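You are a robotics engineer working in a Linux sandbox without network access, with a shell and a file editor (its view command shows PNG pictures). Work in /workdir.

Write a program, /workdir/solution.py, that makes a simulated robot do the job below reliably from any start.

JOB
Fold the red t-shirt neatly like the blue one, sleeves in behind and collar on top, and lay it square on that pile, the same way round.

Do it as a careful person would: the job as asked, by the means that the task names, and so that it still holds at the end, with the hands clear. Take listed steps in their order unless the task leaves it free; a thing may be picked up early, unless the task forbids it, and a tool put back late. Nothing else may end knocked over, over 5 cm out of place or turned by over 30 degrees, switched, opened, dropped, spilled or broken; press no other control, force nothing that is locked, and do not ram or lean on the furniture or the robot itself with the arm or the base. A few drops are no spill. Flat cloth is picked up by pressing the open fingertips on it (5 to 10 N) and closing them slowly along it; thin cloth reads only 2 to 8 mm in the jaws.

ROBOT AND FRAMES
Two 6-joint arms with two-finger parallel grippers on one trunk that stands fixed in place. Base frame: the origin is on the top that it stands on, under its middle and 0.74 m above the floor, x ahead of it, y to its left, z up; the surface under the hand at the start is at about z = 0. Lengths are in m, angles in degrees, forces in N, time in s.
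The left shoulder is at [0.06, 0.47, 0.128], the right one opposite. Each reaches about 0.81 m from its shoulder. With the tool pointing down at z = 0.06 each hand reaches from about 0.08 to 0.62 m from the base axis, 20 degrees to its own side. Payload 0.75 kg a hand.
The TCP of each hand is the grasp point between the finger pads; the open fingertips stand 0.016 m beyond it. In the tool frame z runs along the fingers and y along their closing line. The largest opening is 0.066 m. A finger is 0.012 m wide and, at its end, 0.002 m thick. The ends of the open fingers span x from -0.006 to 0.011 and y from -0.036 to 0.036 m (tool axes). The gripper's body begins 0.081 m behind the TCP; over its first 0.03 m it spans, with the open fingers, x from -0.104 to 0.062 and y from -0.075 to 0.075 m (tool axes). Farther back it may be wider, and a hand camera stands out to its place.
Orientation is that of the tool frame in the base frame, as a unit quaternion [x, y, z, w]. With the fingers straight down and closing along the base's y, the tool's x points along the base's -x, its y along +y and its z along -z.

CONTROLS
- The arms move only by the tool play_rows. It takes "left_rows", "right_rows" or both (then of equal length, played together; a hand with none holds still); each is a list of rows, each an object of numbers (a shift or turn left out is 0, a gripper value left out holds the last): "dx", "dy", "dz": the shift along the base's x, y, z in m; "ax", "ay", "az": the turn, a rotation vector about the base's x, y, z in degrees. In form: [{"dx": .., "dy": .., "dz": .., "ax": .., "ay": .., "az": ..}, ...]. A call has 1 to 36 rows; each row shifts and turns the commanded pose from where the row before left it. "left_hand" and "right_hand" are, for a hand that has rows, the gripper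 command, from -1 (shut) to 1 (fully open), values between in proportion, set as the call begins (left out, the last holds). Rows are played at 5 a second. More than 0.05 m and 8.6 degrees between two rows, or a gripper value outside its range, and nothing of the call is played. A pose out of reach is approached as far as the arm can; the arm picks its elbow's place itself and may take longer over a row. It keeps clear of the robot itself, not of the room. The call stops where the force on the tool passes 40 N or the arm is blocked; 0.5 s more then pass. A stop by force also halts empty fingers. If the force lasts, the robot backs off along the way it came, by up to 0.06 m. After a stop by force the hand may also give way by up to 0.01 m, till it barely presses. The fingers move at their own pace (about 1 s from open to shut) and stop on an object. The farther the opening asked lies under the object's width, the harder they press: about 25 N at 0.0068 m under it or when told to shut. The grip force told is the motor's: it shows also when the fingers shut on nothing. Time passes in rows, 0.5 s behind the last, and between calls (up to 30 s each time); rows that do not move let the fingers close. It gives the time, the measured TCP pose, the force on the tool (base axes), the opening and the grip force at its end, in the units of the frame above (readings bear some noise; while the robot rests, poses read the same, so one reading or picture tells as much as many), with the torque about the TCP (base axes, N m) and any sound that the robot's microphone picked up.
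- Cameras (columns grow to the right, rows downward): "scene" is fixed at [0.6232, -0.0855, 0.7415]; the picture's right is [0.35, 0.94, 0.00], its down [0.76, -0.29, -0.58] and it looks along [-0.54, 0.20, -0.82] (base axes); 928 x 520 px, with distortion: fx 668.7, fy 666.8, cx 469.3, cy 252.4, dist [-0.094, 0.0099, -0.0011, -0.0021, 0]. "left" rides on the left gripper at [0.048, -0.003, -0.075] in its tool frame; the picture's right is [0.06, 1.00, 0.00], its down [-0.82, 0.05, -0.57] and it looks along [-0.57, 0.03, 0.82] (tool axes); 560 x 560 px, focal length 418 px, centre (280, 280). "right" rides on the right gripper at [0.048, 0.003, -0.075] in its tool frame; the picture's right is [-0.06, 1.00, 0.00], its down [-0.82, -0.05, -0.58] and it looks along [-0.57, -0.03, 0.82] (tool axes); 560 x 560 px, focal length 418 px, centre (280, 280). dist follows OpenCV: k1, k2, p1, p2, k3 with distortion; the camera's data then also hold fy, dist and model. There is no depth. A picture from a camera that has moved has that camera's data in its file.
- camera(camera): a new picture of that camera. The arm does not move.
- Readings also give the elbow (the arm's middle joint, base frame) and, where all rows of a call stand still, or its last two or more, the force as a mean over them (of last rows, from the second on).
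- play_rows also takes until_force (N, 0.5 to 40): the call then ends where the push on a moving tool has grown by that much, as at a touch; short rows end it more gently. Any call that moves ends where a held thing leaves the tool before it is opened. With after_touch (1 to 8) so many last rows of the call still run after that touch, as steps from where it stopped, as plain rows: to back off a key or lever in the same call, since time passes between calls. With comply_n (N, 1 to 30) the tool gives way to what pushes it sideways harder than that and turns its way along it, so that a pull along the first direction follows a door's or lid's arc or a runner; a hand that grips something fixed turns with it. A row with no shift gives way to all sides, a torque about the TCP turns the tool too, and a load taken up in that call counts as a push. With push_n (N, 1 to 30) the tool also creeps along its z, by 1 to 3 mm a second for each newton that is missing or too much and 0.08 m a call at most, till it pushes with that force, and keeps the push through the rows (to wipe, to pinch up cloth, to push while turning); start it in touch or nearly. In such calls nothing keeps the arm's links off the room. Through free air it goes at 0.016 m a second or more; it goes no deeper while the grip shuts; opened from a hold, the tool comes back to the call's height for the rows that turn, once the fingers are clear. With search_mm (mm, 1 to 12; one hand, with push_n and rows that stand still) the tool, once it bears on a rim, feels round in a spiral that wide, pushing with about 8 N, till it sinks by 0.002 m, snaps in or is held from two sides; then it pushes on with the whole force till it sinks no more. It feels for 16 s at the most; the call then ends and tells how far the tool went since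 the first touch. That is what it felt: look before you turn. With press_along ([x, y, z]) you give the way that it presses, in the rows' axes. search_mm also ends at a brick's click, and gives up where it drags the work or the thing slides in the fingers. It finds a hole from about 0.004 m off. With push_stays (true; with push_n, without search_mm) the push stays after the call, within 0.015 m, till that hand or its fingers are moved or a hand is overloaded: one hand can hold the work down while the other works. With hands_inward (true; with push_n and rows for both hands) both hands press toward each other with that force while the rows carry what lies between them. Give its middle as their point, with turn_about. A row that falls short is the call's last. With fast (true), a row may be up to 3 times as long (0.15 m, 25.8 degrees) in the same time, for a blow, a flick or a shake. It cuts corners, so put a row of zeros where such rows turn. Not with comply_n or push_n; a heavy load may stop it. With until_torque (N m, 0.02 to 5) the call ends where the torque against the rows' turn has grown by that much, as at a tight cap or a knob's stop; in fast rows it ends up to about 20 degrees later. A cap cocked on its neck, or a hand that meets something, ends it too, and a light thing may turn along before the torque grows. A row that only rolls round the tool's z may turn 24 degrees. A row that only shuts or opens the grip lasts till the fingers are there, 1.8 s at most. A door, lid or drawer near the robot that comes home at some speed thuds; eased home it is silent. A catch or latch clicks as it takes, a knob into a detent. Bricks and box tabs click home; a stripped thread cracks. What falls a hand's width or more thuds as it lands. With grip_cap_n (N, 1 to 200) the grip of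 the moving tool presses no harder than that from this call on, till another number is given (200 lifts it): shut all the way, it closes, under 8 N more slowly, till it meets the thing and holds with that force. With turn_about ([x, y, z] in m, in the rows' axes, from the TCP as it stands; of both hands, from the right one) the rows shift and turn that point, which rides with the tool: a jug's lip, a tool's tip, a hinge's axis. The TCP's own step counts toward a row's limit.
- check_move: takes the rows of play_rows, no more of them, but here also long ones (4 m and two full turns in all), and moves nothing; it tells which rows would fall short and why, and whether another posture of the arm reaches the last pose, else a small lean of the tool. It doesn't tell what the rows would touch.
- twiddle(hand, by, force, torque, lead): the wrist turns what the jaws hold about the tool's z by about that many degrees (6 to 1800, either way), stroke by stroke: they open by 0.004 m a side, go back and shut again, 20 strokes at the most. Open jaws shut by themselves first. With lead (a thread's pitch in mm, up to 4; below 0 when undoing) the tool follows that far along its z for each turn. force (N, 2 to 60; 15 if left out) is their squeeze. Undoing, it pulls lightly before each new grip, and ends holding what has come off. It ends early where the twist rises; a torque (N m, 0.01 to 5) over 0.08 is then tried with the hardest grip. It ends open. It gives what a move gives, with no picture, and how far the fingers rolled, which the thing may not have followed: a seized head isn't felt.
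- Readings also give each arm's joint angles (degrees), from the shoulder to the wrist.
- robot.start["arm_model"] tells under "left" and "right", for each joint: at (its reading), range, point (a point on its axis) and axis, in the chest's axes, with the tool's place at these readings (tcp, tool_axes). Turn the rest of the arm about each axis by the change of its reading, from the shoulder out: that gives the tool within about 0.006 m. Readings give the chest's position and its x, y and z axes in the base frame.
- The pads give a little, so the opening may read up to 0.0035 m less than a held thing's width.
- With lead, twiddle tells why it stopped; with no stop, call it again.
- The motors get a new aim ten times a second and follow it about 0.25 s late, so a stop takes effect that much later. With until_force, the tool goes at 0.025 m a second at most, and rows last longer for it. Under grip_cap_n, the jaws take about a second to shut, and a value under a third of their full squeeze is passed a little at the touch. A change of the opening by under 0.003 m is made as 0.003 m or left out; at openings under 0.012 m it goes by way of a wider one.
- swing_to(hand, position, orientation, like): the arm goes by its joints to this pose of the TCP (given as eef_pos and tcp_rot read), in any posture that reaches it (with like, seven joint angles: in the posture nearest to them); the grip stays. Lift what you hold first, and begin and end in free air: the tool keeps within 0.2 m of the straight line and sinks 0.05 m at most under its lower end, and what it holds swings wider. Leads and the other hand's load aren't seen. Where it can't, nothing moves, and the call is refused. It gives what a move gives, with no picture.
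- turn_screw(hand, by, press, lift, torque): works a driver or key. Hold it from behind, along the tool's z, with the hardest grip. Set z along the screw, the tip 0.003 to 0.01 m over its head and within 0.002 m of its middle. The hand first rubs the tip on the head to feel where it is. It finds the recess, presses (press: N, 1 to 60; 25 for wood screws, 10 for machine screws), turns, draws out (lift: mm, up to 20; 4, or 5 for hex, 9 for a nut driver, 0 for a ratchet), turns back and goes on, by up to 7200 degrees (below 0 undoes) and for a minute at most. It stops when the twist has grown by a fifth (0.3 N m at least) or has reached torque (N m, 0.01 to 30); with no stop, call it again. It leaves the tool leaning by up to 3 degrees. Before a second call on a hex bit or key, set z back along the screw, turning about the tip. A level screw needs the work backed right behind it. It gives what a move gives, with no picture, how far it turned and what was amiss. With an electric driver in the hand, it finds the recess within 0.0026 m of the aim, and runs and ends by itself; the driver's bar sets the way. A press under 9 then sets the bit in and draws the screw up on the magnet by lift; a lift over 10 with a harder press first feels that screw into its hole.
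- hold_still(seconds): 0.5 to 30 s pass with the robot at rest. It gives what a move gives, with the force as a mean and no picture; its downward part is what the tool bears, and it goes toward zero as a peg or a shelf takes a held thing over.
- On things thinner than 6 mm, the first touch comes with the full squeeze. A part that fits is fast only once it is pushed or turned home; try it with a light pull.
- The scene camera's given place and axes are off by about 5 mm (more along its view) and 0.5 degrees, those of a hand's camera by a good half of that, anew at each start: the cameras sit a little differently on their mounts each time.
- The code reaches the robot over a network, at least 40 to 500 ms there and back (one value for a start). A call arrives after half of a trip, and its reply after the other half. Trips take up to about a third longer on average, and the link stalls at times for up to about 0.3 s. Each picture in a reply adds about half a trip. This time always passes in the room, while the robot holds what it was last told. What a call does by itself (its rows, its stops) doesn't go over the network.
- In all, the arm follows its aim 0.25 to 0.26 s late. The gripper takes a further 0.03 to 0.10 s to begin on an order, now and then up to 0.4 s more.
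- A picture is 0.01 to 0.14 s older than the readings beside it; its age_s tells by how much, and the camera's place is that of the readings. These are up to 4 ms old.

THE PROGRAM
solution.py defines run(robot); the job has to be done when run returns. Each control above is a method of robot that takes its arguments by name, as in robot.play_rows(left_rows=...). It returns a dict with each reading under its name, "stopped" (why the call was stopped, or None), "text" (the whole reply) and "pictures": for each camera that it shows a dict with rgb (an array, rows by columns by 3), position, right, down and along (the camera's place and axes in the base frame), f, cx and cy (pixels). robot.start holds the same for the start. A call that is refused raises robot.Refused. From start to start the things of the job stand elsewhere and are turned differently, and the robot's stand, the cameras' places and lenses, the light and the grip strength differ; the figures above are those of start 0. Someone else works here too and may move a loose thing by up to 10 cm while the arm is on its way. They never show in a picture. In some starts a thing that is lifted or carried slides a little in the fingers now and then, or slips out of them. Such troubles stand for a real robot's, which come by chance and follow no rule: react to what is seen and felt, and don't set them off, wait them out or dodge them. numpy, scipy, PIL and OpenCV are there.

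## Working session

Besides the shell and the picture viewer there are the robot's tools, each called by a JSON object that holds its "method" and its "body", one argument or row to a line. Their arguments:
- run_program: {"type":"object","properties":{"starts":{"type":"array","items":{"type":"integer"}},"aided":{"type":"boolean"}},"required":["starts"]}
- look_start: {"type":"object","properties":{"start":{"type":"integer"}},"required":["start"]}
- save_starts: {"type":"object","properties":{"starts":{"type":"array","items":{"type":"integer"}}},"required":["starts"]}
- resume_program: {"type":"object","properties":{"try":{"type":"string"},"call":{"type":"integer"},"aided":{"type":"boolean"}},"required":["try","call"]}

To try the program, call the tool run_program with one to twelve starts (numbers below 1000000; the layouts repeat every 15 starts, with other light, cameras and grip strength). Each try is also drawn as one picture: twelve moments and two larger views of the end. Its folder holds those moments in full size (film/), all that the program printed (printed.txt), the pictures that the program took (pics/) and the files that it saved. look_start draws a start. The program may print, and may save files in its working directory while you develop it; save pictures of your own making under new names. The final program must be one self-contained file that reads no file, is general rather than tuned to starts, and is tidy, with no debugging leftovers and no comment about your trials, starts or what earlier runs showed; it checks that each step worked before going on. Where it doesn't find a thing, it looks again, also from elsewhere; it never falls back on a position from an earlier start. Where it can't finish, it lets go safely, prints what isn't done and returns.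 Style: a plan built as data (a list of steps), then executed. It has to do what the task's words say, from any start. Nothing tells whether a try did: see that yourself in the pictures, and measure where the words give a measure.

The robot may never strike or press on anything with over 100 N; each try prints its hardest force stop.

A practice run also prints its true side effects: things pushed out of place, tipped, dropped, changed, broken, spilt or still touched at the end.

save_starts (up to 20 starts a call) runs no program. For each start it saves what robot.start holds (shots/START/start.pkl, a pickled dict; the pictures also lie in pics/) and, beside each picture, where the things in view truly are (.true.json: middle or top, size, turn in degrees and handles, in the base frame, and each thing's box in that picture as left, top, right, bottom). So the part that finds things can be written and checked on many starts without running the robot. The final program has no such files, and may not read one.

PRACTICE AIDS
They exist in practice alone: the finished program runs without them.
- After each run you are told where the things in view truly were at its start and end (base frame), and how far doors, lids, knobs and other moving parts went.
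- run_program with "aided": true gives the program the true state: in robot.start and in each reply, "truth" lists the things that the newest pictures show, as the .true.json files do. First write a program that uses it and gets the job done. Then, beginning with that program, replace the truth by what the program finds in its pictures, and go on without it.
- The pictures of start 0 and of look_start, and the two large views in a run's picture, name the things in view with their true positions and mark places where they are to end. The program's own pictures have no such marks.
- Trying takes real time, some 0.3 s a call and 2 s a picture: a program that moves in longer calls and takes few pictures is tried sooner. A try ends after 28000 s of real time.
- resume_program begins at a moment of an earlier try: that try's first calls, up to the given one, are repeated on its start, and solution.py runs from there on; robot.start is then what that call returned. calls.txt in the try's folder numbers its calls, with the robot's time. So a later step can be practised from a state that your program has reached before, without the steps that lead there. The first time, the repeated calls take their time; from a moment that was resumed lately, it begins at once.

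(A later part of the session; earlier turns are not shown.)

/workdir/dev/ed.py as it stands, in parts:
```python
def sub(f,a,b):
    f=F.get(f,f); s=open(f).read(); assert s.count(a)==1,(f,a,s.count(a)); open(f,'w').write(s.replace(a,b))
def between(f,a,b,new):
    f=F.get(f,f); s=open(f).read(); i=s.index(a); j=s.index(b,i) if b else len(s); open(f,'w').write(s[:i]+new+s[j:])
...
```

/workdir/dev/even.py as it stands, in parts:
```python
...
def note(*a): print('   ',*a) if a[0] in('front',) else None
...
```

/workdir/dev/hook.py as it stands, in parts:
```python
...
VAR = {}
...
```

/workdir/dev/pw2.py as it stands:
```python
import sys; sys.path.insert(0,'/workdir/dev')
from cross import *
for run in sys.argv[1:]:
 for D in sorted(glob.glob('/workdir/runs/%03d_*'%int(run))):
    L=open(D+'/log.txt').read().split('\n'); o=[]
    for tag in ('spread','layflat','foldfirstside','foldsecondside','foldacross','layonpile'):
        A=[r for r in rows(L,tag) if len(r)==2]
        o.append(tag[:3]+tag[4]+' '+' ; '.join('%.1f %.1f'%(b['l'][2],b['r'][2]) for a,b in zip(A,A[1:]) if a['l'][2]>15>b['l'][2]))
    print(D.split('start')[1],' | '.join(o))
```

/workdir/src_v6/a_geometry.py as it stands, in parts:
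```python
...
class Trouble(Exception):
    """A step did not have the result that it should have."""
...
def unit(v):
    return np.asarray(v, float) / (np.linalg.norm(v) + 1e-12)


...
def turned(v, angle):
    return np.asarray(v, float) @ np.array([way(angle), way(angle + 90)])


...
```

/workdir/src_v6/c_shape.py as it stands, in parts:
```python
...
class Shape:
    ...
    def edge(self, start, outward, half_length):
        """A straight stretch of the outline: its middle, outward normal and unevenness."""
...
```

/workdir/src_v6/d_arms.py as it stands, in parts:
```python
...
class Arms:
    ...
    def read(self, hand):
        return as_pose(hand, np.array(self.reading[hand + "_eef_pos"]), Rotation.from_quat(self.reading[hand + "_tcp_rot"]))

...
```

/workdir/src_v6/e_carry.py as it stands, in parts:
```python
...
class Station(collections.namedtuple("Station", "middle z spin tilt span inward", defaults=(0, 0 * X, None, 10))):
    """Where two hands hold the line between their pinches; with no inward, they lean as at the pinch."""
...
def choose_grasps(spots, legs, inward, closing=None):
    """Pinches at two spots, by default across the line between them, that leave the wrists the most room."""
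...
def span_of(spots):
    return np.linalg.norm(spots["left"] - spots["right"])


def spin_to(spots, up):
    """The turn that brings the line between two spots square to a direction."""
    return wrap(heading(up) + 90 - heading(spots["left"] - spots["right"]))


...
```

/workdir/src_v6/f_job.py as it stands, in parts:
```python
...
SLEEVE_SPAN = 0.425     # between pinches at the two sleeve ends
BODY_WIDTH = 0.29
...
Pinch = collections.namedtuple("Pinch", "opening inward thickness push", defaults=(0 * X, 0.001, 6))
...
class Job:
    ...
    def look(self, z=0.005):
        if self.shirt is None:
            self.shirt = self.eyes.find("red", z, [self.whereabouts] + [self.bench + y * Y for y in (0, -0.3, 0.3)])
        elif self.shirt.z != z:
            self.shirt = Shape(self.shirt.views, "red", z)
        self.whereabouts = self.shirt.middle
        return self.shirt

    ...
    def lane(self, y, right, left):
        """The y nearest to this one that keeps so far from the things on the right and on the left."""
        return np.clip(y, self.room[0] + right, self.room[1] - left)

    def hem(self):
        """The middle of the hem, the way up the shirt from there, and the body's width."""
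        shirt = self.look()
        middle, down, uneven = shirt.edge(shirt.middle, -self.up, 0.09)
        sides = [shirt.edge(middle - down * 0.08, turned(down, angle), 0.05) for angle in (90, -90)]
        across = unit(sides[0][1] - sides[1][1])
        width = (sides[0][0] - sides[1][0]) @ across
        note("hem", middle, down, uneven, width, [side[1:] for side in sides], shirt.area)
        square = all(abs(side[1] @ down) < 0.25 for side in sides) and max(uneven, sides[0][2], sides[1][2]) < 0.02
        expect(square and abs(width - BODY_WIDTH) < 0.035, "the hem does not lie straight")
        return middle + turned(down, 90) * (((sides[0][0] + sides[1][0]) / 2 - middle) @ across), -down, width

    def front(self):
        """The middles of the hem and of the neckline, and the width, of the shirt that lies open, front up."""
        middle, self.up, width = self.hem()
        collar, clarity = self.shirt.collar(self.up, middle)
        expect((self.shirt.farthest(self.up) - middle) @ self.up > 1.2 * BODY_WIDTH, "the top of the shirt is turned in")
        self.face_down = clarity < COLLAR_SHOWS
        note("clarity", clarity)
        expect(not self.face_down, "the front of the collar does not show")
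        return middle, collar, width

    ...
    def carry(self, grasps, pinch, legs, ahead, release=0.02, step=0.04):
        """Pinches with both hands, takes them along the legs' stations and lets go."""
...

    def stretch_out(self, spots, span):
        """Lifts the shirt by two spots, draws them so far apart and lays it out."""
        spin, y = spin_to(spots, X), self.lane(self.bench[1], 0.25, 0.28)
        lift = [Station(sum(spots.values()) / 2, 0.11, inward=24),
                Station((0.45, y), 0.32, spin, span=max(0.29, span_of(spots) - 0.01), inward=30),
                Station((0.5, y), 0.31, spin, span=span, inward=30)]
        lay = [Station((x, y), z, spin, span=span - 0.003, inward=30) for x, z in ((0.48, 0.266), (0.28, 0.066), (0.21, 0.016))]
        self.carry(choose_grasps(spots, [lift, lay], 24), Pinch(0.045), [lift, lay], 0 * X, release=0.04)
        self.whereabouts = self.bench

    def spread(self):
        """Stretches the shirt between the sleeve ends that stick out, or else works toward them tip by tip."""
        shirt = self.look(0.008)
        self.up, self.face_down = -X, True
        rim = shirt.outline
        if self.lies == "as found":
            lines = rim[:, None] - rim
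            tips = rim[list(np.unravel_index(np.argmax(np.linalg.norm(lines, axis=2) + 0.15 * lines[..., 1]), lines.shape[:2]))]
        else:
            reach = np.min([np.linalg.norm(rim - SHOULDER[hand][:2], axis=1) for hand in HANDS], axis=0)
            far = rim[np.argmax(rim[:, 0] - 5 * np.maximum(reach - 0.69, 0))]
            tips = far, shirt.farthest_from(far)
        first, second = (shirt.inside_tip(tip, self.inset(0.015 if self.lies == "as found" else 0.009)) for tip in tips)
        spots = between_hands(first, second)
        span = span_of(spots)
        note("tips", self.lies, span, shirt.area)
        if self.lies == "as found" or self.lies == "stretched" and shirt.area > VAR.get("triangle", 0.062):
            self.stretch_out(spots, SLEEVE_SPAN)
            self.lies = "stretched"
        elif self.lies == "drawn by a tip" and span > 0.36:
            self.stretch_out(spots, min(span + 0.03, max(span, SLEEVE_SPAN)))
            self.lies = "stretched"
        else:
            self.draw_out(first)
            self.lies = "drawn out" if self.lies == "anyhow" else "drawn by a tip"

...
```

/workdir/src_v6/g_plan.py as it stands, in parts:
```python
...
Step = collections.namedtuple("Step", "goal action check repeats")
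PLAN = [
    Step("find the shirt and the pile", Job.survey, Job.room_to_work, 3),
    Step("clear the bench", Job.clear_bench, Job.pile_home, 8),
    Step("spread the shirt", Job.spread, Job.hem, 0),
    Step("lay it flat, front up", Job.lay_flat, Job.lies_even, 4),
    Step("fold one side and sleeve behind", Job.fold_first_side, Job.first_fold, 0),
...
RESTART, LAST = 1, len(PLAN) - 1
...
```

View /workdir/pics/m.png

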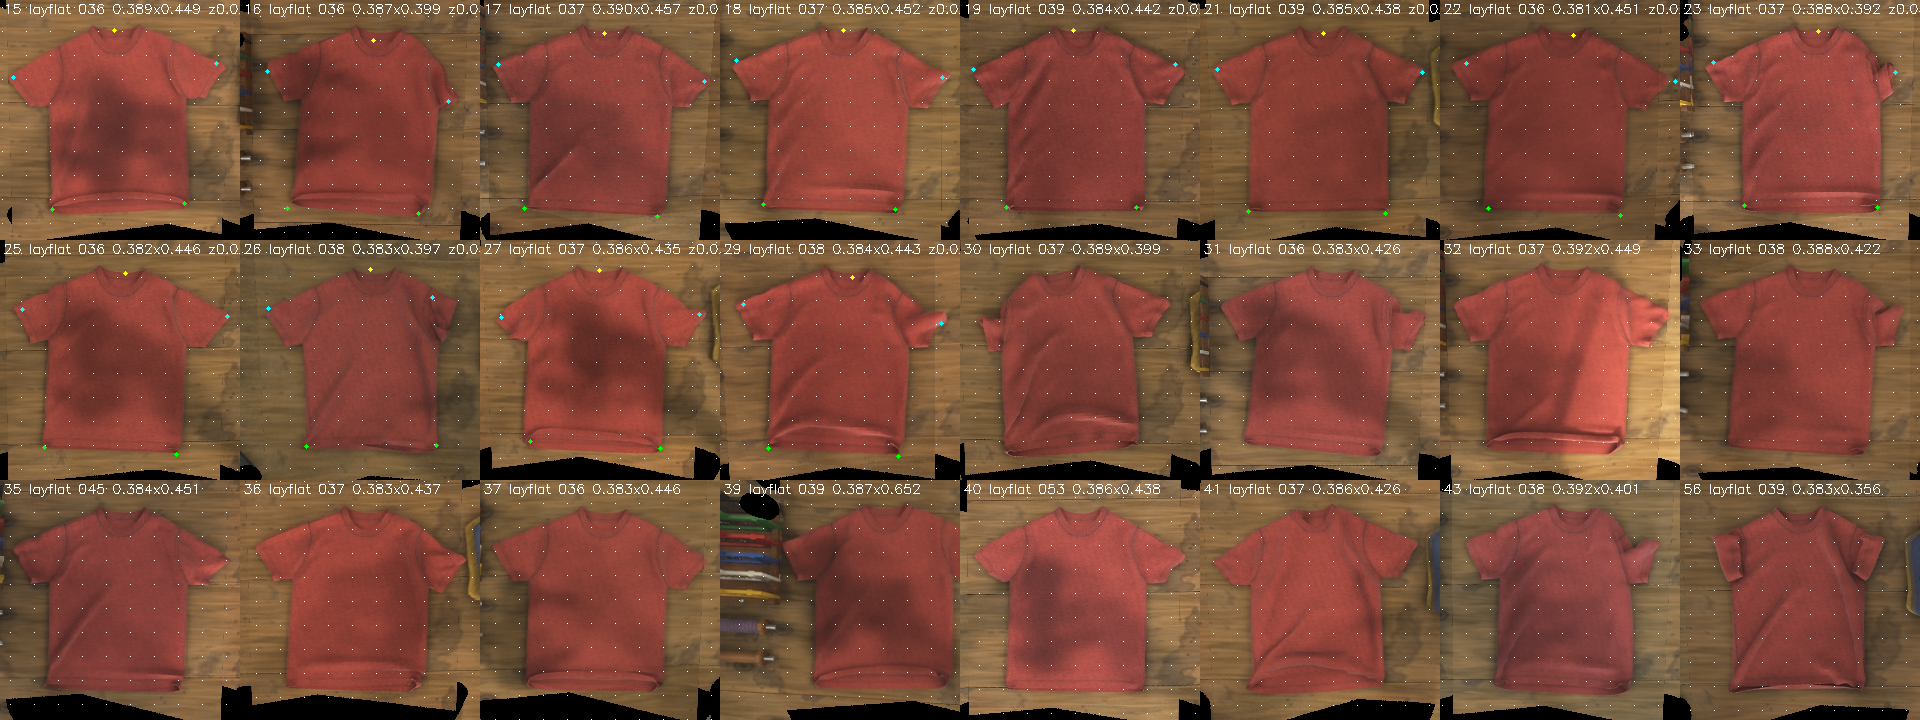

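```bash
cd /workdir/dev;  python3 top.py 8 240 .28 20:41:spread@1_9 20:17,19:heap@-1,spread@* 2>&1 | tail -3; grep -h -E "tips|SETBACK" ../runs/020_start1[79]/log.txt | grep spread | cut -c1-90
```

```text
[218] spread tips anyhow 0.144 0.017
[529] spread SETBACK the hem does not lie straight 
[532] spread tips drawn out 0.389 0.050
[761] spread SETBACK the hem does not lie straight 
[765] spread tips drawn by a tip 0.372 0.047
[1058] spread SETBACK the hem does not lie straight 
[1060] spread tips stretched 0.422 0.080
[160] spread tips anyhow 0.153 0.019
[172] spread SETBACK something has been moved 
[221] spread tips anyhow 0.148 0.019
[239] spread SETBACK something has been moved 
[322] spread tips anyhow 0.143 0.019
[627] spread SETBACK the hem does not lie straight 
[630] spread tips drawn out 0.372 0.047
[948] spread SETBACK the hem does not lie straight 
[953] spread tips drawn by a tip 0.406 0.048
[1192] spread SETBACK the hem does not lie straight 
[1195] spread tips stretched 0.411 0.082
```

View /workdir/pics/m.png

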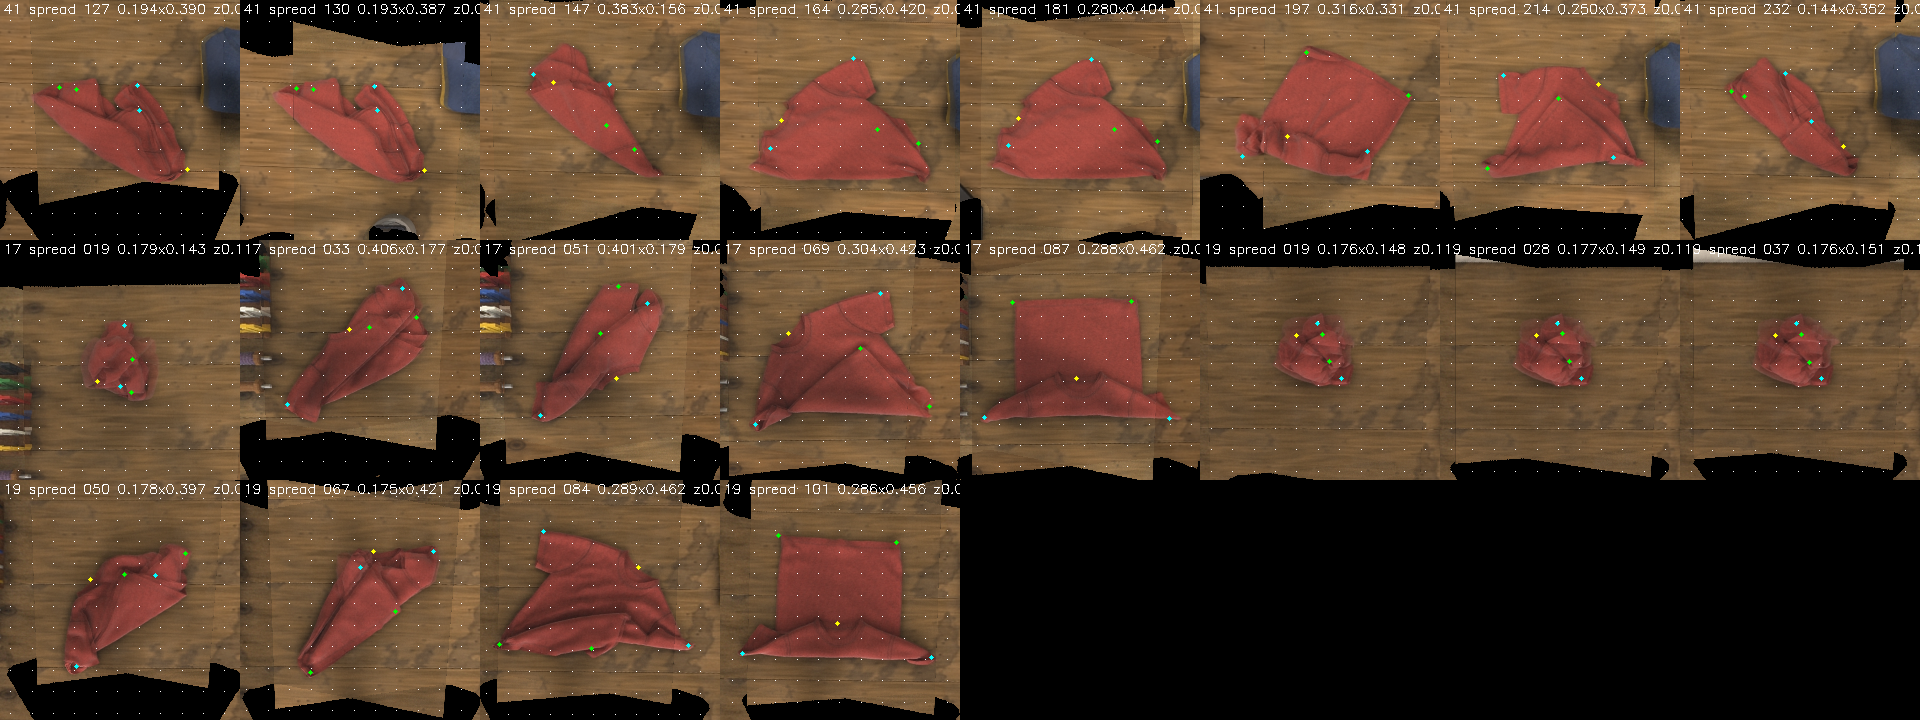

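```bash
cd /workdir
cat > /tmp/e.py <<'E'
exec(open('dev/ed.py').read())
between('f','    def hem(self):','    def front(self):','''    def hem(self):
        """The middle of the hem, the way up the shirt from there, and the body's width."""
        shirt = self.look()
        for turn in (0, 20, -20, 40, -40):
            middle, down, uneven = shirt.edge(shirt.middle, turned(-self.up, turn), 0.09)
            sides = [shirt.edge(middle - down * 0.08, turned(down, angle), 0.05) for angle in (90, -90)]
            across = unit(sides[0][1] - sides[1][1])
            width = (sides[0][0] - sides[1][0]) @ across
            note("hem", middle, down, uneven, width, [side[1:] for side in sides], shirt.area)
            square = all(abs(side[1] @ down) < 0.25 for side in sides) and max(uneven, sides[0][2], sides[1][2]) < 0.02
            if square and abs(width - BODY_WIDTH) < 0.035:
                return middle + turned(down, 90) * (((sides[0][0] + sides[1][0]) / 2 - middle) @ across), -down, width
        raise Trouble("the hem does not lie straight")

''')
between('f','    def stretch_out(self','    def spread(self):','''    def stretch_out(self, spots, span, away=False):
        """Lifts the shirt by two spots, draws them so far apart and lays it out, toward the robot or away from it."""
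        spin, y = spin_to(spots, X), self.lane(self.bench[1], 0.25, 0.28)
        if away:
            path = (0.3, 0.32, 30), (0.25, 0.31, 30), (0.27, 0.266, 30), (0.43, 0.106, 30), (0.51, 0.045, 8)
        else:
            path = (0.45, 0.32, 30), (0.5, 0.31, 30), (0.48, 0.266, 30), (0.28, 0.066, 30), (0.21, 0.016, 30)
        spans = max(0.29, span_of(spots) - 0.01), span, span - 0.003, span - 0.003, span - (0.015 if away else 0.003)
        stations = [Station((x, y), z, spin, span=wide, inward=lean) for (x, z, lean), wide in zip(path, spans)]
        legs = [Station(sum(spots.values()) / 2, 0.11, inward=24)] + stations[:2], stations[2:]
        self.carry(choose_grasps(spots, legs, 24), Pinch(0.045), legs, 0 * X, release=0.04)
        self.whereabouts, self.up, self.face_down = np.array([0.38 if away else 0.34, y]), X if away else -X, not away

''')
sub('f','''        self.up, self.face_down = -X, True
        rim = shirt.outline''','''        rim = shirt.outline''')
sub('f','''        if self.lies == "as found" or self.lies == "stretched" and shirt.area > VAR.get("triangle", 0.062):
            self.stretch_out(spots, SLEEVE_SPAN)
            self.lies = "stretched"
''','''        if self.lies == "as found":
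            self.stretch_out(spots, SLEEVE_SPAN, away=True)
            self.lies = "anyhow"
        elif self.lies == "stretched" and shirt.area > 0.062:
            self.stretch_out(spots, SLEEVE_SPAN)
''')
E
python3 /tmp/e.py; grep -n "def front\|def spread\|def hem\|def stretch_out" src/f_job.py
cat > dev/exp.py <<'E'
TABLE_OF_VARS = {'all': dict(wall=1700)}
def halt(self): raise Enough
PLAN.insert(6, Step("halt", halt, lambda job: 0, 0)); LAST += 1
E
python3 dev/build.py exp.py; cat dev/fake.py | head -70
```

```text
110:    def hem(self):
124:    def front(self):
335:    def stretch_out(self, spots, span, away=False):
348:    def spread(self):
# dry run: ideal arm, pictures replayed from an earlier try (checks for crashes, reach, clearance)
import sys,glob,pickle,os,numpy as np
os.makedirs('/tmp/fake',exist_ok=True); os.chdir('/tmp/fake'); os.system('rm -f *')
exec(open('/workdir/solution.py').read())
class Fake:
    Refused=KeyboardInterrupt
    def __init__(s,start,pics):
        s.start=pickle.load(open(f'/workdir/shots/{start}/start.pkl','rb')); s.r={k:v for k,v in s.start.items() if k!='pictures'}; s.r['text']=''; s.pics=pics
    def play_rows(s,**k):
        r=s.r=dict(s.r); n=len(k.get('left_rows') or k['right_rows']); worst=[1,0,0,0]
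        for i in range(n):
            for h in HANDS:
                if h+'_rows' in k:
                    x=k[h+'_rows'][i]; d=np.array([x[a] for a in ('dx','dy','dz')]); a=np.array([x[a] for a in ('ax','ay','az')]); m=3 if k.get('fast') else 1
                    assert np.linalg.norm(d)<=.05*m and np.linalg.norm(a)<=8.6*m
                    r[h+'_eef_pos']=r[h+'_eef_pos']+d; r[h+'_tcp_rot']=(Rotation.from_rotvec(a,degrees=True)*Rotation.from_quat(r[h+'_tcp_rot'])).as_quat()
                    if h+'_hand' in k: r[h+'_width']=max(.003,(k[h+'_hand']+1)*.033)
            P={h:as_pose(h,np.array(r[h+'_eef_pos']),Rotation.from_quat(r[h+'_tcp_rot'])) for h in HANDS}; worst[0]=min(worst[0],gap_between(P))
            for h in HANDS:
                w,_,p,ro=posture(h,P[h]); worst[1:]=np.maximum(worst[1:],[np.linalg.norm(w),np.linalg.norm(p)+200*(np.linalg.norm(p)<14),abs(ro)])
        if worst[0]<.012 or worst[1]>.597 or worst[2]>123 or worst[3]>170: print('  !!',TAG[0],np.array(worst),P)
        return r
    def camera(s,camera): return s.pics(s,camera)

YP={0:-.384,1:-.534,2:-.534,3:-.584,4:-.434,5:-.584,6:-.284,7:-.584,8:-.534,9:-.534,10:-.434,11:-.184,12:-.384,13:-.484,14:-.484}
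class FV:
    def __init__(s,P): s.P=P
    def from_above(s,layers,grid=TABLE,z=0):
        def m(p): return cv2.fillPoly(np.zeros(grid.shape,np.uint8),[np.round((np.array(p)-grid.low)/grid.cell).astype(np.int32)[:,::-1]],1)>0
        L=dict(red=m(s.P['red']),blue=m(s.P['blue']),clear=np.ones(grid.shape,bool)); L['wood']=~L['blue']&(grid.xy[...,1]<YP[st]+.715)
        return [L[l] for l in layers]
def rect(c,a,b): return np.array(c)+np.array([(-a,-b),(a,-b),(a,b),(-a,b)])/2
def views_of(self,target,hands):
    A=self.arms; A.park([h for h in HANDS if h not in hands])
    A.play([A.raised(hands,.15),{h:view_pose(h,target,len(hands)==2) for h in hands}],step=.07,turn=16,opening=.066,fast=True)
    t=TAG[0]; J=JOB[0]; y=J.bench[1]; n=W[t]=W.get(t,0)+1
    if t=='survey': W['blue']=rect((.335 if st%15 in(1,9) else .385,YP[st%15]),.19,.172); W['red']=np.array([(.1,0),(.01,.11),(-.09,0),(.03,-.11)])+(.36,YP[st%15]+.39)
    if t=='spread': W['red']=rect((.34,y),.26,.29) if not(BAD and n<3) else [rect((.4,y),.2,.1),np.array([(.56,y+np.sign(y)*.15),(.4,y-np.sign(y)*.04),(.18,y-np.sign(y)*.15),(.35,y+np.sign(y)*.04)])][n-1]
    if t=='layflat': W['red']=rect((.315 if J.up[0]>0 else .36,y),.38,.29); W['c']=np.array([.45 if J.up[0]>0 else .22,y]); W['cl']=.3 if BAD and n==1 else .8
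    if t=='foldfirstside': W['y']=target[1]; a=J.folded_side[0]; u=J.up[1]; W['red']=np.array([(0,-.19),(.23,-.19),(.23,.03),(.29,.04),(.31,.11),(.1,.19),(0,.17)])*(-a,u)+(.35+a*.125,target[1])
    if t=='foldsecondside': W['red']=rect((.35+J.folded_side[0]*.04,W['y']),.17,.385)
    if t=='turnlengthwise': W['red']=turned(rect((0,0),.385,.17),heading(J.up))+J.whereabouts
    if t in('foldacross','slideaside'): W['red']=turned(rect((0,0),.195,.172),heading(J.up))+J.whereabouts
    if t in('fetchpile','lineuppile') and not np.allclose(target,J.pile.middle): W['blue']=rect(target,.19,.172)
    if t=='layonpile': W['red']=rect(J.whereabouts,.195,.172); W['blue']=rect((0,0),0,0)
    if t=='returnpile': W['red']=rect(target,.2,.172)
    if t in('foldacross','slideaside','layonpile'): W['c']=W['red'].mean(0)
    return [FV(W)]
JOB=[0]; _i=Job.__init__
def init(s,r): _i(s,r); JOB[0]=s; s.arms.calibration.values=pickle.load(open("/workdir/dev/calvals.pk","rb"))[st%15]
Job.__init__=init; Eyes.views_of=views_of; Arms.view=lambda s,c,p=None:FV(W); Shape.has_moved=lambda s,v:False
Shape.collar=lambda s,up,spine:(W.get('c'),W.get('cl') if s.colour=='red' else up[0]); Spy.camera=lambda s,c:0
for a in sys.argv[1:]:
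    BAD=a[-1]=='b'; st=int(a.rstrip('b')); YP[st]=YP[st%15]
    W=dict(red=rect((.36,YP[st]+.39),.2,.2),blue=rect((0,0),0,0)); print('start',a); run(Fake(st,None))
```

```bash
cd /workdir; sed -i "s/W\['red'\]=rect((.34,y),.26,.29) if not/W['red']=rect((.41 if J.up[0]>0 else .34,y),.26,.29) if not/" dev/fake.py; timeout 550 python3 dev/fake.py 15 18 21 24 26 29 3b 2>&1 | tail -40 | cut -c1-250; grep -c . /tmp/fake/log.txt; grep -E "SETBACK|CRASH" /tmp/fake/log.txt | sort | uniq -c | head
```

```text
start 15
enough
start 18
enough
start 21
enough
start 24
enough
start 26
enough
start 29
enough
start 3b
enough
633
      1 [10] spread SETBACK the hem does not lie straight 
      1 [11] layflat SETBACK the front of the collar does not show 
      1 [11] spread SETBACK the hem does not lie straight 
```

{"method": "run_program", "body": {
  "starts": [15,16,18,19,20,21,24,26,27,28,29,41],
  "aided": true
}}

```text
start 15: the program ran to its end; ended at 123 s after 68 calls; force stops 0; side effects: none; picture: runs/021_start15/film.png
truly, at the start (base frame, m): red merino t-shirt middle [0.375, 0.013, 0.023], its own corners (two of the hem, then the upper outer ends) [[0.284, 0.019, 0.002], [0.335, -0.057, 0.015], [0.403, -0.087, 0.011], [0.37, 0.12, 0.001]], the middle of its top edge [0.468, -0.05, 0.015], 24% lying open; folded blue t-shirt middle [0.385, -0.384, 0.03], turned -89.0 degrees; folded yellow t-shirt middle [0.391, -0.378, 0.01], turned -91.0 degrees; bare cloth beam middle [0.225, 0.408, 0.016], turned -90.0 degrees; black reed middle [0.527, 0.408, 0.047], turned -90.0 degrees
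truly, at the end (base frame, m): red merino t-shirt middle [0.307, -0.043, 0.007], its own corners (two of the hem, then the upper outer ends) [[0.277, 0.151, 0.013], [0.315, 0.145, 0.017], [0.285, -0.133, 0.014], [0.358, -0.143, 0.01]], the middle of its top edge [0.308, -0.218, 0.002], 53% lying open
enough

start 16: the program ran to its end; ended at 138 s after 68 calls; force stops 0; side effects: none; picture: runs/021_start16/film.png
truly, at the start (base frame, m): red merino t-shirt middle [0.355, -0.129, 0.023], its own corners (two of the hem, then the upper outer ends) [[0.27, -0.161, 0.002], [0.347, -0.209, 0.015], [0.422, -0.209, 0.011], [0.306, -0.033, 0.001]], the middle of its top edge [0.466, -0.148, 0.015], 24% lying open; folded blue t-shirt middle [0.335, -0.534, 0.03], turned -89.0 degrees; folded yellow t-shirt middle [0.341, -0.528, 0.01], turned -91.0 degrees; yellow heddle shaft middle [0.302, 0.258, 0.047], turned -90.0 degrees; white raddle middle [0.337, 0.258, 0.047], turned -90.0 degrees; blue heddle shaft middle [0.372, 0.258, 0.047], turned -90.0 degrees; purple warp beam middle [0.239, 0.258, 0.016], turned -90.0 degrees; red heddle shaft middle [0.407, 0.258, 0.047], turned -90.0 degrees; bare cloth beam middle [0.175, 0.258, 0.016], turned -90.0 degrees; green heddle shaft middle [0.442, 0.258, 0.047], turned -90.0 degrees; black reed middle [0.477, 0.258, 0.047], turned -90.0 degrees
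truly, at the end (base frame, m): red merino t-shirt middle [0.301, -0.085, 0.008], its own corners (two of the hem, then the upper outer ends) [[0.27, 0.1, 0.016], [0.326, 0.11, 0.024], [0.306, -0.16, 0.026], [0.348, -0.186, 0.009]], the middle of its top edge [0.314, -0.259, 0.002], 53% lying open
enough

start 18: the program ran to its end; ended at 132 s after 68 calls; force stops 0; side effects: none; picture: runs/021_start18/film.png
truly, at the start (base frame, m): red merino t-shirt middle [0.357, -0.229, 0.023], its own corners (two of the hem, then the upper outer ends) [[0.269, -0.251, 0.002], [0.341, -0.308, 0.015], [0.415, -0.315, 0.011], [0.319, -0.128, 0.001]], the middle of its top edge [0.465, -0.259, 0.015], 24% lying open; folded blue t-shirt middle [0.385, -0.584, 0.03], turned -89.0 degrees; folded yellow t-shirt middle [0.391, -0.579, 0.01], turned -91.0 degrees; white raddle middle [0.388, 0.208, 0.047], turned -90.0 degrees; blue heddle shaft middle [0.423, 0.208, 0.047], turned -90.0 degrees; yellow heddle shaft middle [0.353, 0.208, 0.047], turned -90.0 degrees; red heddle shaft middle [0.458, 0.208, 0.047], turned -90.0 degrees; green heddle shaft middle [0.493, 0.208, 0.047], turned -90.0 degrees; black reed middle [0.528, 0.208, 0.047], turned -90.0 degrees; purple warp beam middle [0.289, 0.208, 0.016], turned -90.0 degrees; bare cloth beam middle [0.225, 0.208, 0.016], turned -90.0 degrees; purple spool middle [0.24, -0.765, 0.011], turned -90.0 degrees
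truly, at the end (base frame, m): red merino t-shirt middle [0.313, -0.134, 0.008], its own corners (two of the hem, then the upper outer ends) [[0.283, 0.057, 0.014], [0.352, 0.06, 0.021], [0.296, -0.219, 0.031], [0.35, -0.233, 0.005]], the middle of its top edge [0.325, -0.31, 0.002], 52% lying open
enough

start 19: the program ran to its end; ended at 134 s after 69 calls; force stops 0; side effects: none; picture: runs/021_start19/film.png
truly, at the start (base frame, m): red merino t-shirt middle [0.413, -0.039, 0.023], its own corners (two of the hem, then the upper outer ends) [[0.322, -0.027, 0.002], [0.368, -0.106, 0.015], [0.435, -0.141, 0.011], [0.414, 0.069, 0.001]], the middle of its top edge [0.502, -0.107, 0.015], 24% lying open; folded blue t-shirt middle [0.385, -0.434, 0.03], turned -89.0 degrees; blue heddle shaft middle [0.422, 0.358, 0.047], turned -90.0 degrees; folded yellow t-shirt middle [0.391, -0.428, 0.01], turned -91.0 degrees; black reed middle [0.527, 0.358, 0.047], turned -90.0 degrees
truly, at the end (base frame, m): red merino t-shirt middle [0.305, -0.034, 0.008], its own corners (two of the hem, then the upper outer ends) [[0.291, 0.162, 0.01], [0.346, 0.156, 0.021], [0.283, -0.117, 0.018], [0.352, -0.13, 0.012]], the middle of its top edge [0.303, -0.212, 0.002], 51% lying open
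enough

start 20: the program ran to its end; ended at 129 s after 72 calls; force stops 0; side effects: none; picture: runs/021_start20/film.png
truly, at the start (base frame, m): red merino t-shirt middle [0.342, -0.239, 0.023], its own corners (two of the hem, then the upper outer ends) [[0.253, -0.26, 0.002], [0.324, -0.318, 0.015], [0.398, -0.327, 0.011], [0.306, -0.138, 0.001]], the middle of its top edge [0.45, -0.272, 0.015], 24% lying open; white raddle middle [0.387, 0.208, 0.047], turned -90.0 degrees; blue heddle shaft middle [0.422, 0.208, 0.047], turned -90.0 degrees; yellow heddle shaft middle [0.352, 0.208, 0.047], turned -90.0 degrees; red heddle shaft middle [0.457, 0.208, 0.047], turned -90.0 degrees; green heddle shaft middle [0.492, 0.208, 0.047], turned -90.0 degrees; folded blue t-shirt middle [0.385, -0.584, 0.03], turned -89.0 degrees; black reed middle [0.527, 0.208, 0.047], turned -90.0 degrees; purple warp beam middle [0.289, 0.208, 0.016], turned -90.0 degrees; folded yellow t-shirt middle [0.391, -0.578, 0.01], turned -91.0 degrees; bare cloth beam middle [0.225, 0.208, 0.016], turned -90.0 degrees; purple spool middle [0.24, -0.765, 0.011], turned -90.0 degrees
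truly, at the end (base frame, m): red merino t-shirt middle [0.303, -0.14, 0.008], its own corners (two of the hem, then the upper outer ends) [[0.276, 0.049, 0.007], [0.305, 0.053, 0.013], [0.283, -0.222, 0.021], [0.359, -0.235, 0.006]], the middle of its top edge [0.322, -0.316, 0.002], 50% lying open
enough

start 21: the program ran to its end; ended at 136 s after 71 calls; force stops 0; side effects: none; picture: runs/021_start21/film.png
truly, at the start (base frame, m): red merino t-shirt middle [0.381, 0.16, 0.023], its own corners (two of the hem, then the upper outer ends) [[0.296, 0.126, 0.002], [0.375, 0.079, 0.015], [0.45, 0.082, 0.011], [0.33, 0.254, 0.001]], the middle of its top edge [0.492, 0.144, 0.015], 24% lying open; folded blue t-shirt middle [0.385, -0.284, 0.03], turned -89.0 degrees; yellow heddle shaft middle [0.352, 0.508, 0.047], turned -90.0 degrees; white raddle middle [0.387, 0.508, 0.047], turned -90.0 degrees; blue heddle shaft middle [0.422, 0.508, 0.047], turned -90.0 degrees; folded yellow t-shirt middle [0.391, -0.278, 0.01], turned -91.0 degrees; red heddle shaft middle [0.457, 0.508, 0.047], turned -90.0 degrees; purple warp beam middle [0.289, 0.508, 0.016], turned -90.0 degrees; green heddle shaft middle [0.492, 0.508, 0.047], turned -90.0 degrees; black reed middle [0.527, 0.508, 0.047], turned -90.0 degrees
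truly, at the end (base frame, m): red merino t-shirt middle [0.309, 0.023, 0.008], its own corners (two of the hem, then the upper outer ends) [[0.327, -0.165, 0.019], [0.281, -0.169, 0.021], [0.351, 0.105, 0.01], [0.28, 0.118, 0.028]], the middle of its top edge [0.301, 0.2, 0.002], 52% lying open
enough

start 24: the program ran to its end; ended at 130 s after 70 calls; force stops 0; side effects: none; picture: runs/021_start24/film.png
truly, at the start (base frame, m): red merino t-shirt middle [0.337, -0.166, 0.023], its own corners (two of the hem, then the upper outer ends) [[0.26, -0.213, 0.002], [0.345, -0.246, 0.015], [0.418, -0.232, 0.011], [0.272, -0.081, 0.001]], the middle of its top edge [0.45, -0.164, 0.015], 24% lying open; folded blue t-shirt middle [0.335, -0.534, 0.03], turned -89.0 degrees; folded yellow t-shirt middle [0.341, -0.529, 0.01], turned -91.0 degrees; red heddle shaft middle [0.408, 0.258, 0.047], turned -90.0 degrees; blue heddle shaft middle [0.373, 0.258, 0.047], turned -90.0 degrees; green heddle shaft middle [0.443, 0.258, 0.047], turned -90.0 degrees; white raddle middle [0.338, 0.258, 0.047], turned -90.0 degrees; black reed middle [0.478, 0.258, 0.047], turned -90.0 degrees; yellow heddle shaft middle [0.303, 0.258, 0.047], turned -90.0 degrees; purple warp beam middle [0.239, 0.258, 0.016], turned -90.0 degrees; bare cloth beam middle [0.175, 0.258, 0.016], turned -90.0 degrees
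truly, at the end (base frame, m): red merino t-shirt middle [0.304, -0.067, 0.009], its own corners (two of the hem, then the upper outer ends) [[0.277, 0.115, 0.008], [0.324, 0.08, 0.033], [0.301, -0.147, 0.024], [0.35, -0.164, 0.012]], the middle of its top edge [0.317, -0.239, 0.002], 49% lying open
enough

start 26: the program ran to its end; ended at 133 s after 70 calls; force stops 0; side effects: none; picture: runs/021_start26/film.png
truly, at the start (base frame, m): red merino t-shirt middle [0.356, 0.22, 0.023], its own corners (two of the hem, then the upper outer ends) [[0.265, 0.213, 0.002], [0.326, 0.145, 0.015], [0.398, 0.124, 0.011], [0.336, 0.325, 0.001]], the middle of its top edge [0.457, 0.171, 0.015], 24% lying open; mailer left lid wing middle [0.339, -0.536, 0.002], turned to 0.0 degrees (shut 90.0, open 0.0); blue spool middle [0.24, -0.44, 0.011], turned -90.0 degrees; mailer left back ear middle [0.252, -0.526, 0.002], turned to 0.0 degrees (shut 90.0, open 0.0); mailer lid flap middle [0.416, -0.64, 0.002], turned to 0.0 degrees (shut 90.0, open 0.0); mailer lid middle [0.337, -0.64, 0.002], turned to -0.0 degrees (shut 90.0, open 0.0); purple spool middle [0.24, -0.365, 0.011], turned -90.0 degrees; leaflet middle [0.589, -0.64, 0.133], turned -90.0 degrees; mailer back wall middle [0.253, -0.64, 0.002], turned to -0.0 degrees (shut 90.0, open 0.0); mailer left side middle [0.163, -0.526, 0.002], turned to 0.0 degrees (shut 90.0, open 0.0); folded blue t-shirt middle [0.385, -0.184, 0.03], turned -89.0 degrees; mailer right lid wing middle [0.339, -0.744, 0.002], turned to 0.0 degrees (shut 90.0, open 0.0); mailer middle [0.163, -0.64, 0.002], turned -90.0 degrees; folded yellow t-shirt middle [0.391, -0.179, 0.01], turned -91.0 degrees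; yellow heddle shaft middle [0.353, 0.608, 0.047], turned -90.0 degrees; white raddle middle [0.388, 0.608, 0.047], turned -90.0 degrees
truly, at the end (base frame, m): red merino t-shirt middle [0.3, 0.114, 0.008], its own corners (two of the hem, then the upper outer ends) [[0.307, -0.08, 0.017], [0.282, -0.07, 0.01], [0.341, 0.211, 0.013], [0.261, 0.201, 0.015]], the middle of its top edge [0.306, 0.289, 0.002], 50% lying open
truly, parts that move: mailer left lid wing turns from 90 (shut) to 0 (open) degrees: 0 at the start, 0 to 0 on the way, 0 at the end; mailer left back ear turns from 90 (shut) to 0 (open) degrees: 0 at the start, 0 to 0 on the way, 0 at the end; mailer lid flap turns from 90 (shut) to 0 (open) degrees: 0 at the start, 0 to 0 on the way, 0 at the end; mailer lid turns from 90 (shut) to 0 (open) degrees: -0 at the start, -0 to -0 on the way, -0 at the end; mailer back wall turns from 90 (shut) to 0 (open) degrees: -0 at the start, -0 to -0 on the way, -0 at the end; mailer left side turns from 90 (shut) to 0 (open) degrees: 0 at the start, 0 to 0 on the way, 0 at the end; mailer right lid wing turns from 90 (shut) to 0 (open) degrees: 0 at the start, 0 to 0 on the way, 0 at the end
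enough

start 27: the program ran to its end; ended at 154 s after 79 calls; force stops 0; side effects: none; picture: runs/021_start27/film.png
truly, at the start (base frame, m): red merino t-shirt middle [0.321, 0.032, 0.023], its own corners (two of the hem, then the upper outer ends) [[0.232, 0.015, 0.002], [0.3, -0.046, 0.015], [0.374, -0.058, 0.011], [0.29, 0.135, 0.001]], the middle of its top edge [0.427, -0.006, 0.015], 24% lying open; folded blue t-shirt middle [0.385, -0.384, 0.03], turned -89.0 degrees; folded yellow t-shirt middle [0.391, -0.379, 0.01], turned -91.0 degrees; white raddle middle [0.388, 0.408, 0.047], turned -90.0 degrees; blue heddle shaft middle [0.423, 0.408, 0.047], turned -90.0 degrees; green heddle shaft middle [0.493, 0.408, 0.047], turned -90.0 degrees; black reed middle [0.528, 0.408, 0.047], turned -90.0 degrees
truly, at the end (base frame, m): red merino t-shirt middle [0.302, -0.029, 0.008], its own corners (two of the hem, then the upper outer ends) [[0.268, 0.167, 0.012], [0.324, 0.153, 0.027], [0.288, -0.124, 0.025], [0.341, -0.121, 0.005]], the middle of its top edge [0.307, -0.203, 0.002], 52% lying open
enough

start 28: the program ran to its end; ended at 132 s after 69 calls; force stops 0; side effects: none; picture: runs/021_start28/film.png
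truly, at the start (base frame, m): red merino t-shirt middle [0.369, -0.148, 0.023], its own corners (two of the hem, then the upper outer ends) [[0.28, -0.131, 0.002], [0.321, -0.213, 0.015], [0.385, -0.251, 0.011], [0.378, -0.041, 0.001]], the middle of its top edge [0.454, -0.222, 0.015], 24% lying open; yellow heddle shaft middle [0.352, 0.308, 0.047], turned -90.0 degrees; purple warp beam middle [0.289, 0.308, 0.016], turned -90.0 degrees; white raddle middle [0.387, 0.308, 0.047], turned -90.0 degrees; bare cloth beam middle [0.225, 0.308, 0.016], turned -90.0 degrees; blue heddle shaft middle [0.422, 0.308, 0.047], turned -90.0 degrees; red heddle shaft middle [0.457, 0.308, 0.047], turned -90.0 degrees; green heddle shaft middle [0.492, 0.308, 0.047], turned -90.0 degrees; folded blue t-shirt middle [0.385, -0.484, 0.03], turned -89.0 degrees; black reed middle [0.527, 0.308, 0.047], turned -90.0 degrees; folded yellow t-shirt middle [0.391, -0.478, 0.01], turned -91.0 degrees
truly, at the end (base frame, m): red merino t-shirt middle [0.3, -0.026, 0.008], its own corners (two of the hem, then the upper outer ends) [[0.269, 0.173, 0.009], [0.326, 0.163, 0.018], [0.279, -0.115, 0.027], [0.342, -0.12, 0.015]], the middle of its top edge [0.302, -0.204, 0.002], 52% lying open
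enough

start 29: the program ran to its end; ended at 123 s after 68 calls; force stops 0; side effects: none; picture: runs/021_start29/film.png
truly, at the start (base frame, m): red merino t-shirt middle [0.296, -0.079, 0.023], its own corners (two of the hem, then the upper outer ends) [[0.207, -0.061, 0.002], [0.247, -0.143, 0.015], [0.312, -0.182, 0.011], [0.305, 0.028, 0.001]], the middle of its top edge [0.381, -0.153, 0.015], 24% lying open; yellow heddle shaft middle [0.352, 0.308, 0.047], turned -90.0 degrees; purple warp beam middle [0.289, 0.308, 0.016], turned -90.0 degrees; white raddle middle [0.387, 0.308, 0.047], turned -90.0 degrees; bare cloth beam middle [0.225, 0.308, 0.016], turned -90.0 degrees; blue heddle shaft middle [0.422, 0.308, 0.047], turned -90.0 degrees; red heddle shaft middle [0.457, 0.308, 0.047], turned -90.0 degrees; green heddle shaft middle [0.492, 0.308, 0.047], turned -90.0 degrees; folded blue t-shirt middle [0.385, -0.484, 0.03], turned -89.0 degrees; folded yellow t-shirt middle [0.391, -0.478, 0.01], turned -91.0 degrees; black reed middle [0.527, 0.308, 0.047], turned -90.0 degrees
truly, at the end (base frame, m): red merino t-shirt middle [0.304, -0.042, 0.008], its own corners (two of the hem, then the upper outer ends) [[0.277, 0.151, 0.013], [0.343, 0.155, 0.019], [0.29, -0.127, 0.029], [0.338, -0.145, 0.013]], the middle of its top edge [0.315, -0.218, 0.002], 53% lying open
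enough

start 41: the program ran to its end; ended at 121 s after 70 calls; force stops 0; side effects: none; picture: runs/021_start41/film.png
truly, at the start (base frame, m): red merino t-shirt middle [0.356, 0.22, 0.023], its own corners (two of the hem, then the upper outer ends) [[0.265, 0.213, 0.002], [0.326, 0.145, 0.015], [0.398, 0.124, 0.011], [0.336, 0.325, 0.001]], the middle of its top edge [0.457, 0.171, 0.015], 24% lying open; mailer left lid wing middle [0.339, -0.536, 0.002], turned to 0.0 degrees (shut 90.0, open 0.0); blue spool middle [0.24, -0.44, 0.011], turned -90.0 degrees; mailer left back ear middle [0.252, -0.526, 0.002], turned to 0.0 degrees (shut 90.0, open 0.0); mailer lid flap middle [0.416, -0.64, 0.002], turned to 0.0 degrees (shut 90.0, open 0.0); mailer lid middle [0.337, -0.64, 0.002], turned to -0.0 degrees (shut 90.0, open 0.0); purple spool middle [0.24, -0.365, 0.011], turned -90.0 degrees; leaflet middle [0.589, -0.64, 0.133], turned -90.0 degrees; mailer back wall middle [0.253, -0.64, 0.002], turned to -0.0 degrees (shut 90.0, open 0.0); mailer left side middle [0.163, -0.526, 0.002], turned to 0.0 degrees (shut 90.0, open 0.0); yellow heddle shaft middle [0.353, 0.608, 0.047], turned -90.0 degrees; white raddle middle [0.388, 0.608, 0.047], turned -90.0 degrees; folded blue t-shirt middle [0.385, -0.184, 0.03], turned -89.0 degrees; blue heddle shaft middle [0.423, 0.608, 0.047], turned -90.0 degrees; mailer right lid wing middle [0.339, -0.744, 0.002], turned to 0.0 degrees (shut 90.0, open 0.0); mailer middle [0.163, -0.64, 0.002], turned -90.0 degrees
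truly, at the end (base frame, m): red merino t-shirt middle [0.31, 0.122, 0.008], its own corners (two of the hem, then the upper outer ends) [[0.326, -0.064, 0.026], [0.276, -0.076, 0.015], [0.357, 0.214, 0.011], [0.284, 0.206, 0.022]], the middle of its top edge [0.308, 0.298, 0.002], 52% lying open
truly, parts that move: mailer left lid wing turns from 90 (shut) to 0 (open) degrees: 0 at the start, 0 to 0 on the way, 0 at the end; mailer left back ear turns from 90 (shut) to 0 (open) degrees: 0 at the start, 0 to 0 on the way, 0 at the end; mailer lid flap turns from 90 (shut) to 0 (open) degrees: 0 at the start, 0 to 0 on the way, 0 at the end; mailer lid turns from 90 (shut) to 0 (open) degrees: -0 at the start, -0 to -0 on the way, -0 at the end; mailer back wall turns from 90 (shut) to 0 (open) degrees: -0 at the start, -0 to -0 on the way, -0 at the end; mailer left side turns from 90 (shut) to 0 (open) degrees: 0 at the start, 0 to 0 on the way, 0 at the end; mailer right lid wing turns from 90 (shut) to 0 (open) degrees: 0 at the start, 0 to 0 on the way, 0 at the end
enough
```

```bash
cd /workdir; grep -h SETBACK runs/021*/log.txt; python3 dev/pw2.py 021; for d in runs/021_*; do echo -n "${d#*start} "; grep -h "side1" $d/log.txt | tail -1 | sed 's/.*waist/waist/' | tr '\n' ' '; grep -h " neat" $d/log.txt | sed -E 's/.*\] (\w{5}).*\((.*)\) fill (.*)/\2 \3/' | uniq | tr '\n' '|'; echo; done; cd dev;  python3 top.py 8 245 .24 21::spread@-1,layflat@-1,foldfirstside@-1,foldsecondside@-1
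```

```text
15 spra 3.6 3.2 | layl 3.4 3.4 | folf 4.9 3.8 | fols 3.2 2.5 | fola  | layn 
16 spra 4.1 1.7 | layl 3.2 5.8 | folf 4.1 4.1 | fols 3.4 3.2 | fola  | layn 
18 spra 3.5 4.5 | layl 2.5 2.5 | folf 3.7 4.3 | fols 2.5 3.7 | fola  | layn 
19 spra 4.0 2.9 | layl 3.2 3.0 | folf 3.7 4.0 | fols 2.4 3.0 | fola  | layn 
20 spra 3.8 2.2 | layl 2.4 2.8 | folf 4.2 3.4 | fols 3.2 2.0 | fola  | layn 
21 spra 3.6 1.5 | layl 4.2 3.9 | folf 3.3 3.9 | fols 3.0 3.3 | fola  | layn 
24 spra 3.2 1.7 | layl 3.6 4.7 | folf 4.7 3.4 | fols 7.2 4.2 | fola  | layn 
26 spra 4.4 3.7 | layl 3.1 2.9 | folf 4.4 4.2 | fols 2.9 3.3 | fola  | layn 
27 spra 5.0 3.0 | layl 2.3 2.6 | folf 4.0 3.6 | fols 5.0 3.3 | fola  | layn 
28 spra 4.0 2.8 | layl 3.2 3.0 | folf 3.5 4.3 | fols 2.3 3.7 | fola  | layn 
29 spra 3.7 3.4 | layl 3.4 2.8 | folf 4.3 4.3 | fols 2.2 2.8 | fola  | layn 
41 spra 3.1 2.2 | layl 3.1 3.1 | folf 3.7 3.7 | fols 3.1 2.8 | fola  | layn 
15 waist 0.090 neck 0.081 taper 0.048 0.390 0.178 0.893|
16 waist 0.069 neck 0.086 taper -0.164 0.380 0.182 0.901|
18 waist 0.084 neck 0.090 taper -0.120 0.384 0.174 0.927|
19 waist 0.086 neck 0.082 taper -0.055 0.394 0.165 0.918|
20 waist 0.073 neck 0.085 taper -0.123 0.384 0.169 0.887|
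21 waist 0.085 neck 0.078 taper 0.022 0.388 0.169 0.928|
24 waist 0.077 neck 0.090 taper -0.177 0.375 0.180 0.847|
26 waist 0.088 neck 0.084 taper -0.004 0.384 0.173 0.900|
27 waist 0.075 neck 0.086 taper -0.092 0.387 0.180 0.892|
28 waist 0.079 neck 0.083 taper -0.072 0.394 0.173 0.914|
29 waist 0.083 neck 0.092 taper -0.068 0.382 0.174 0.938|
41 waist 0.093 neck 0.086 taper 0.017 0.388 0.176 0.911|
```

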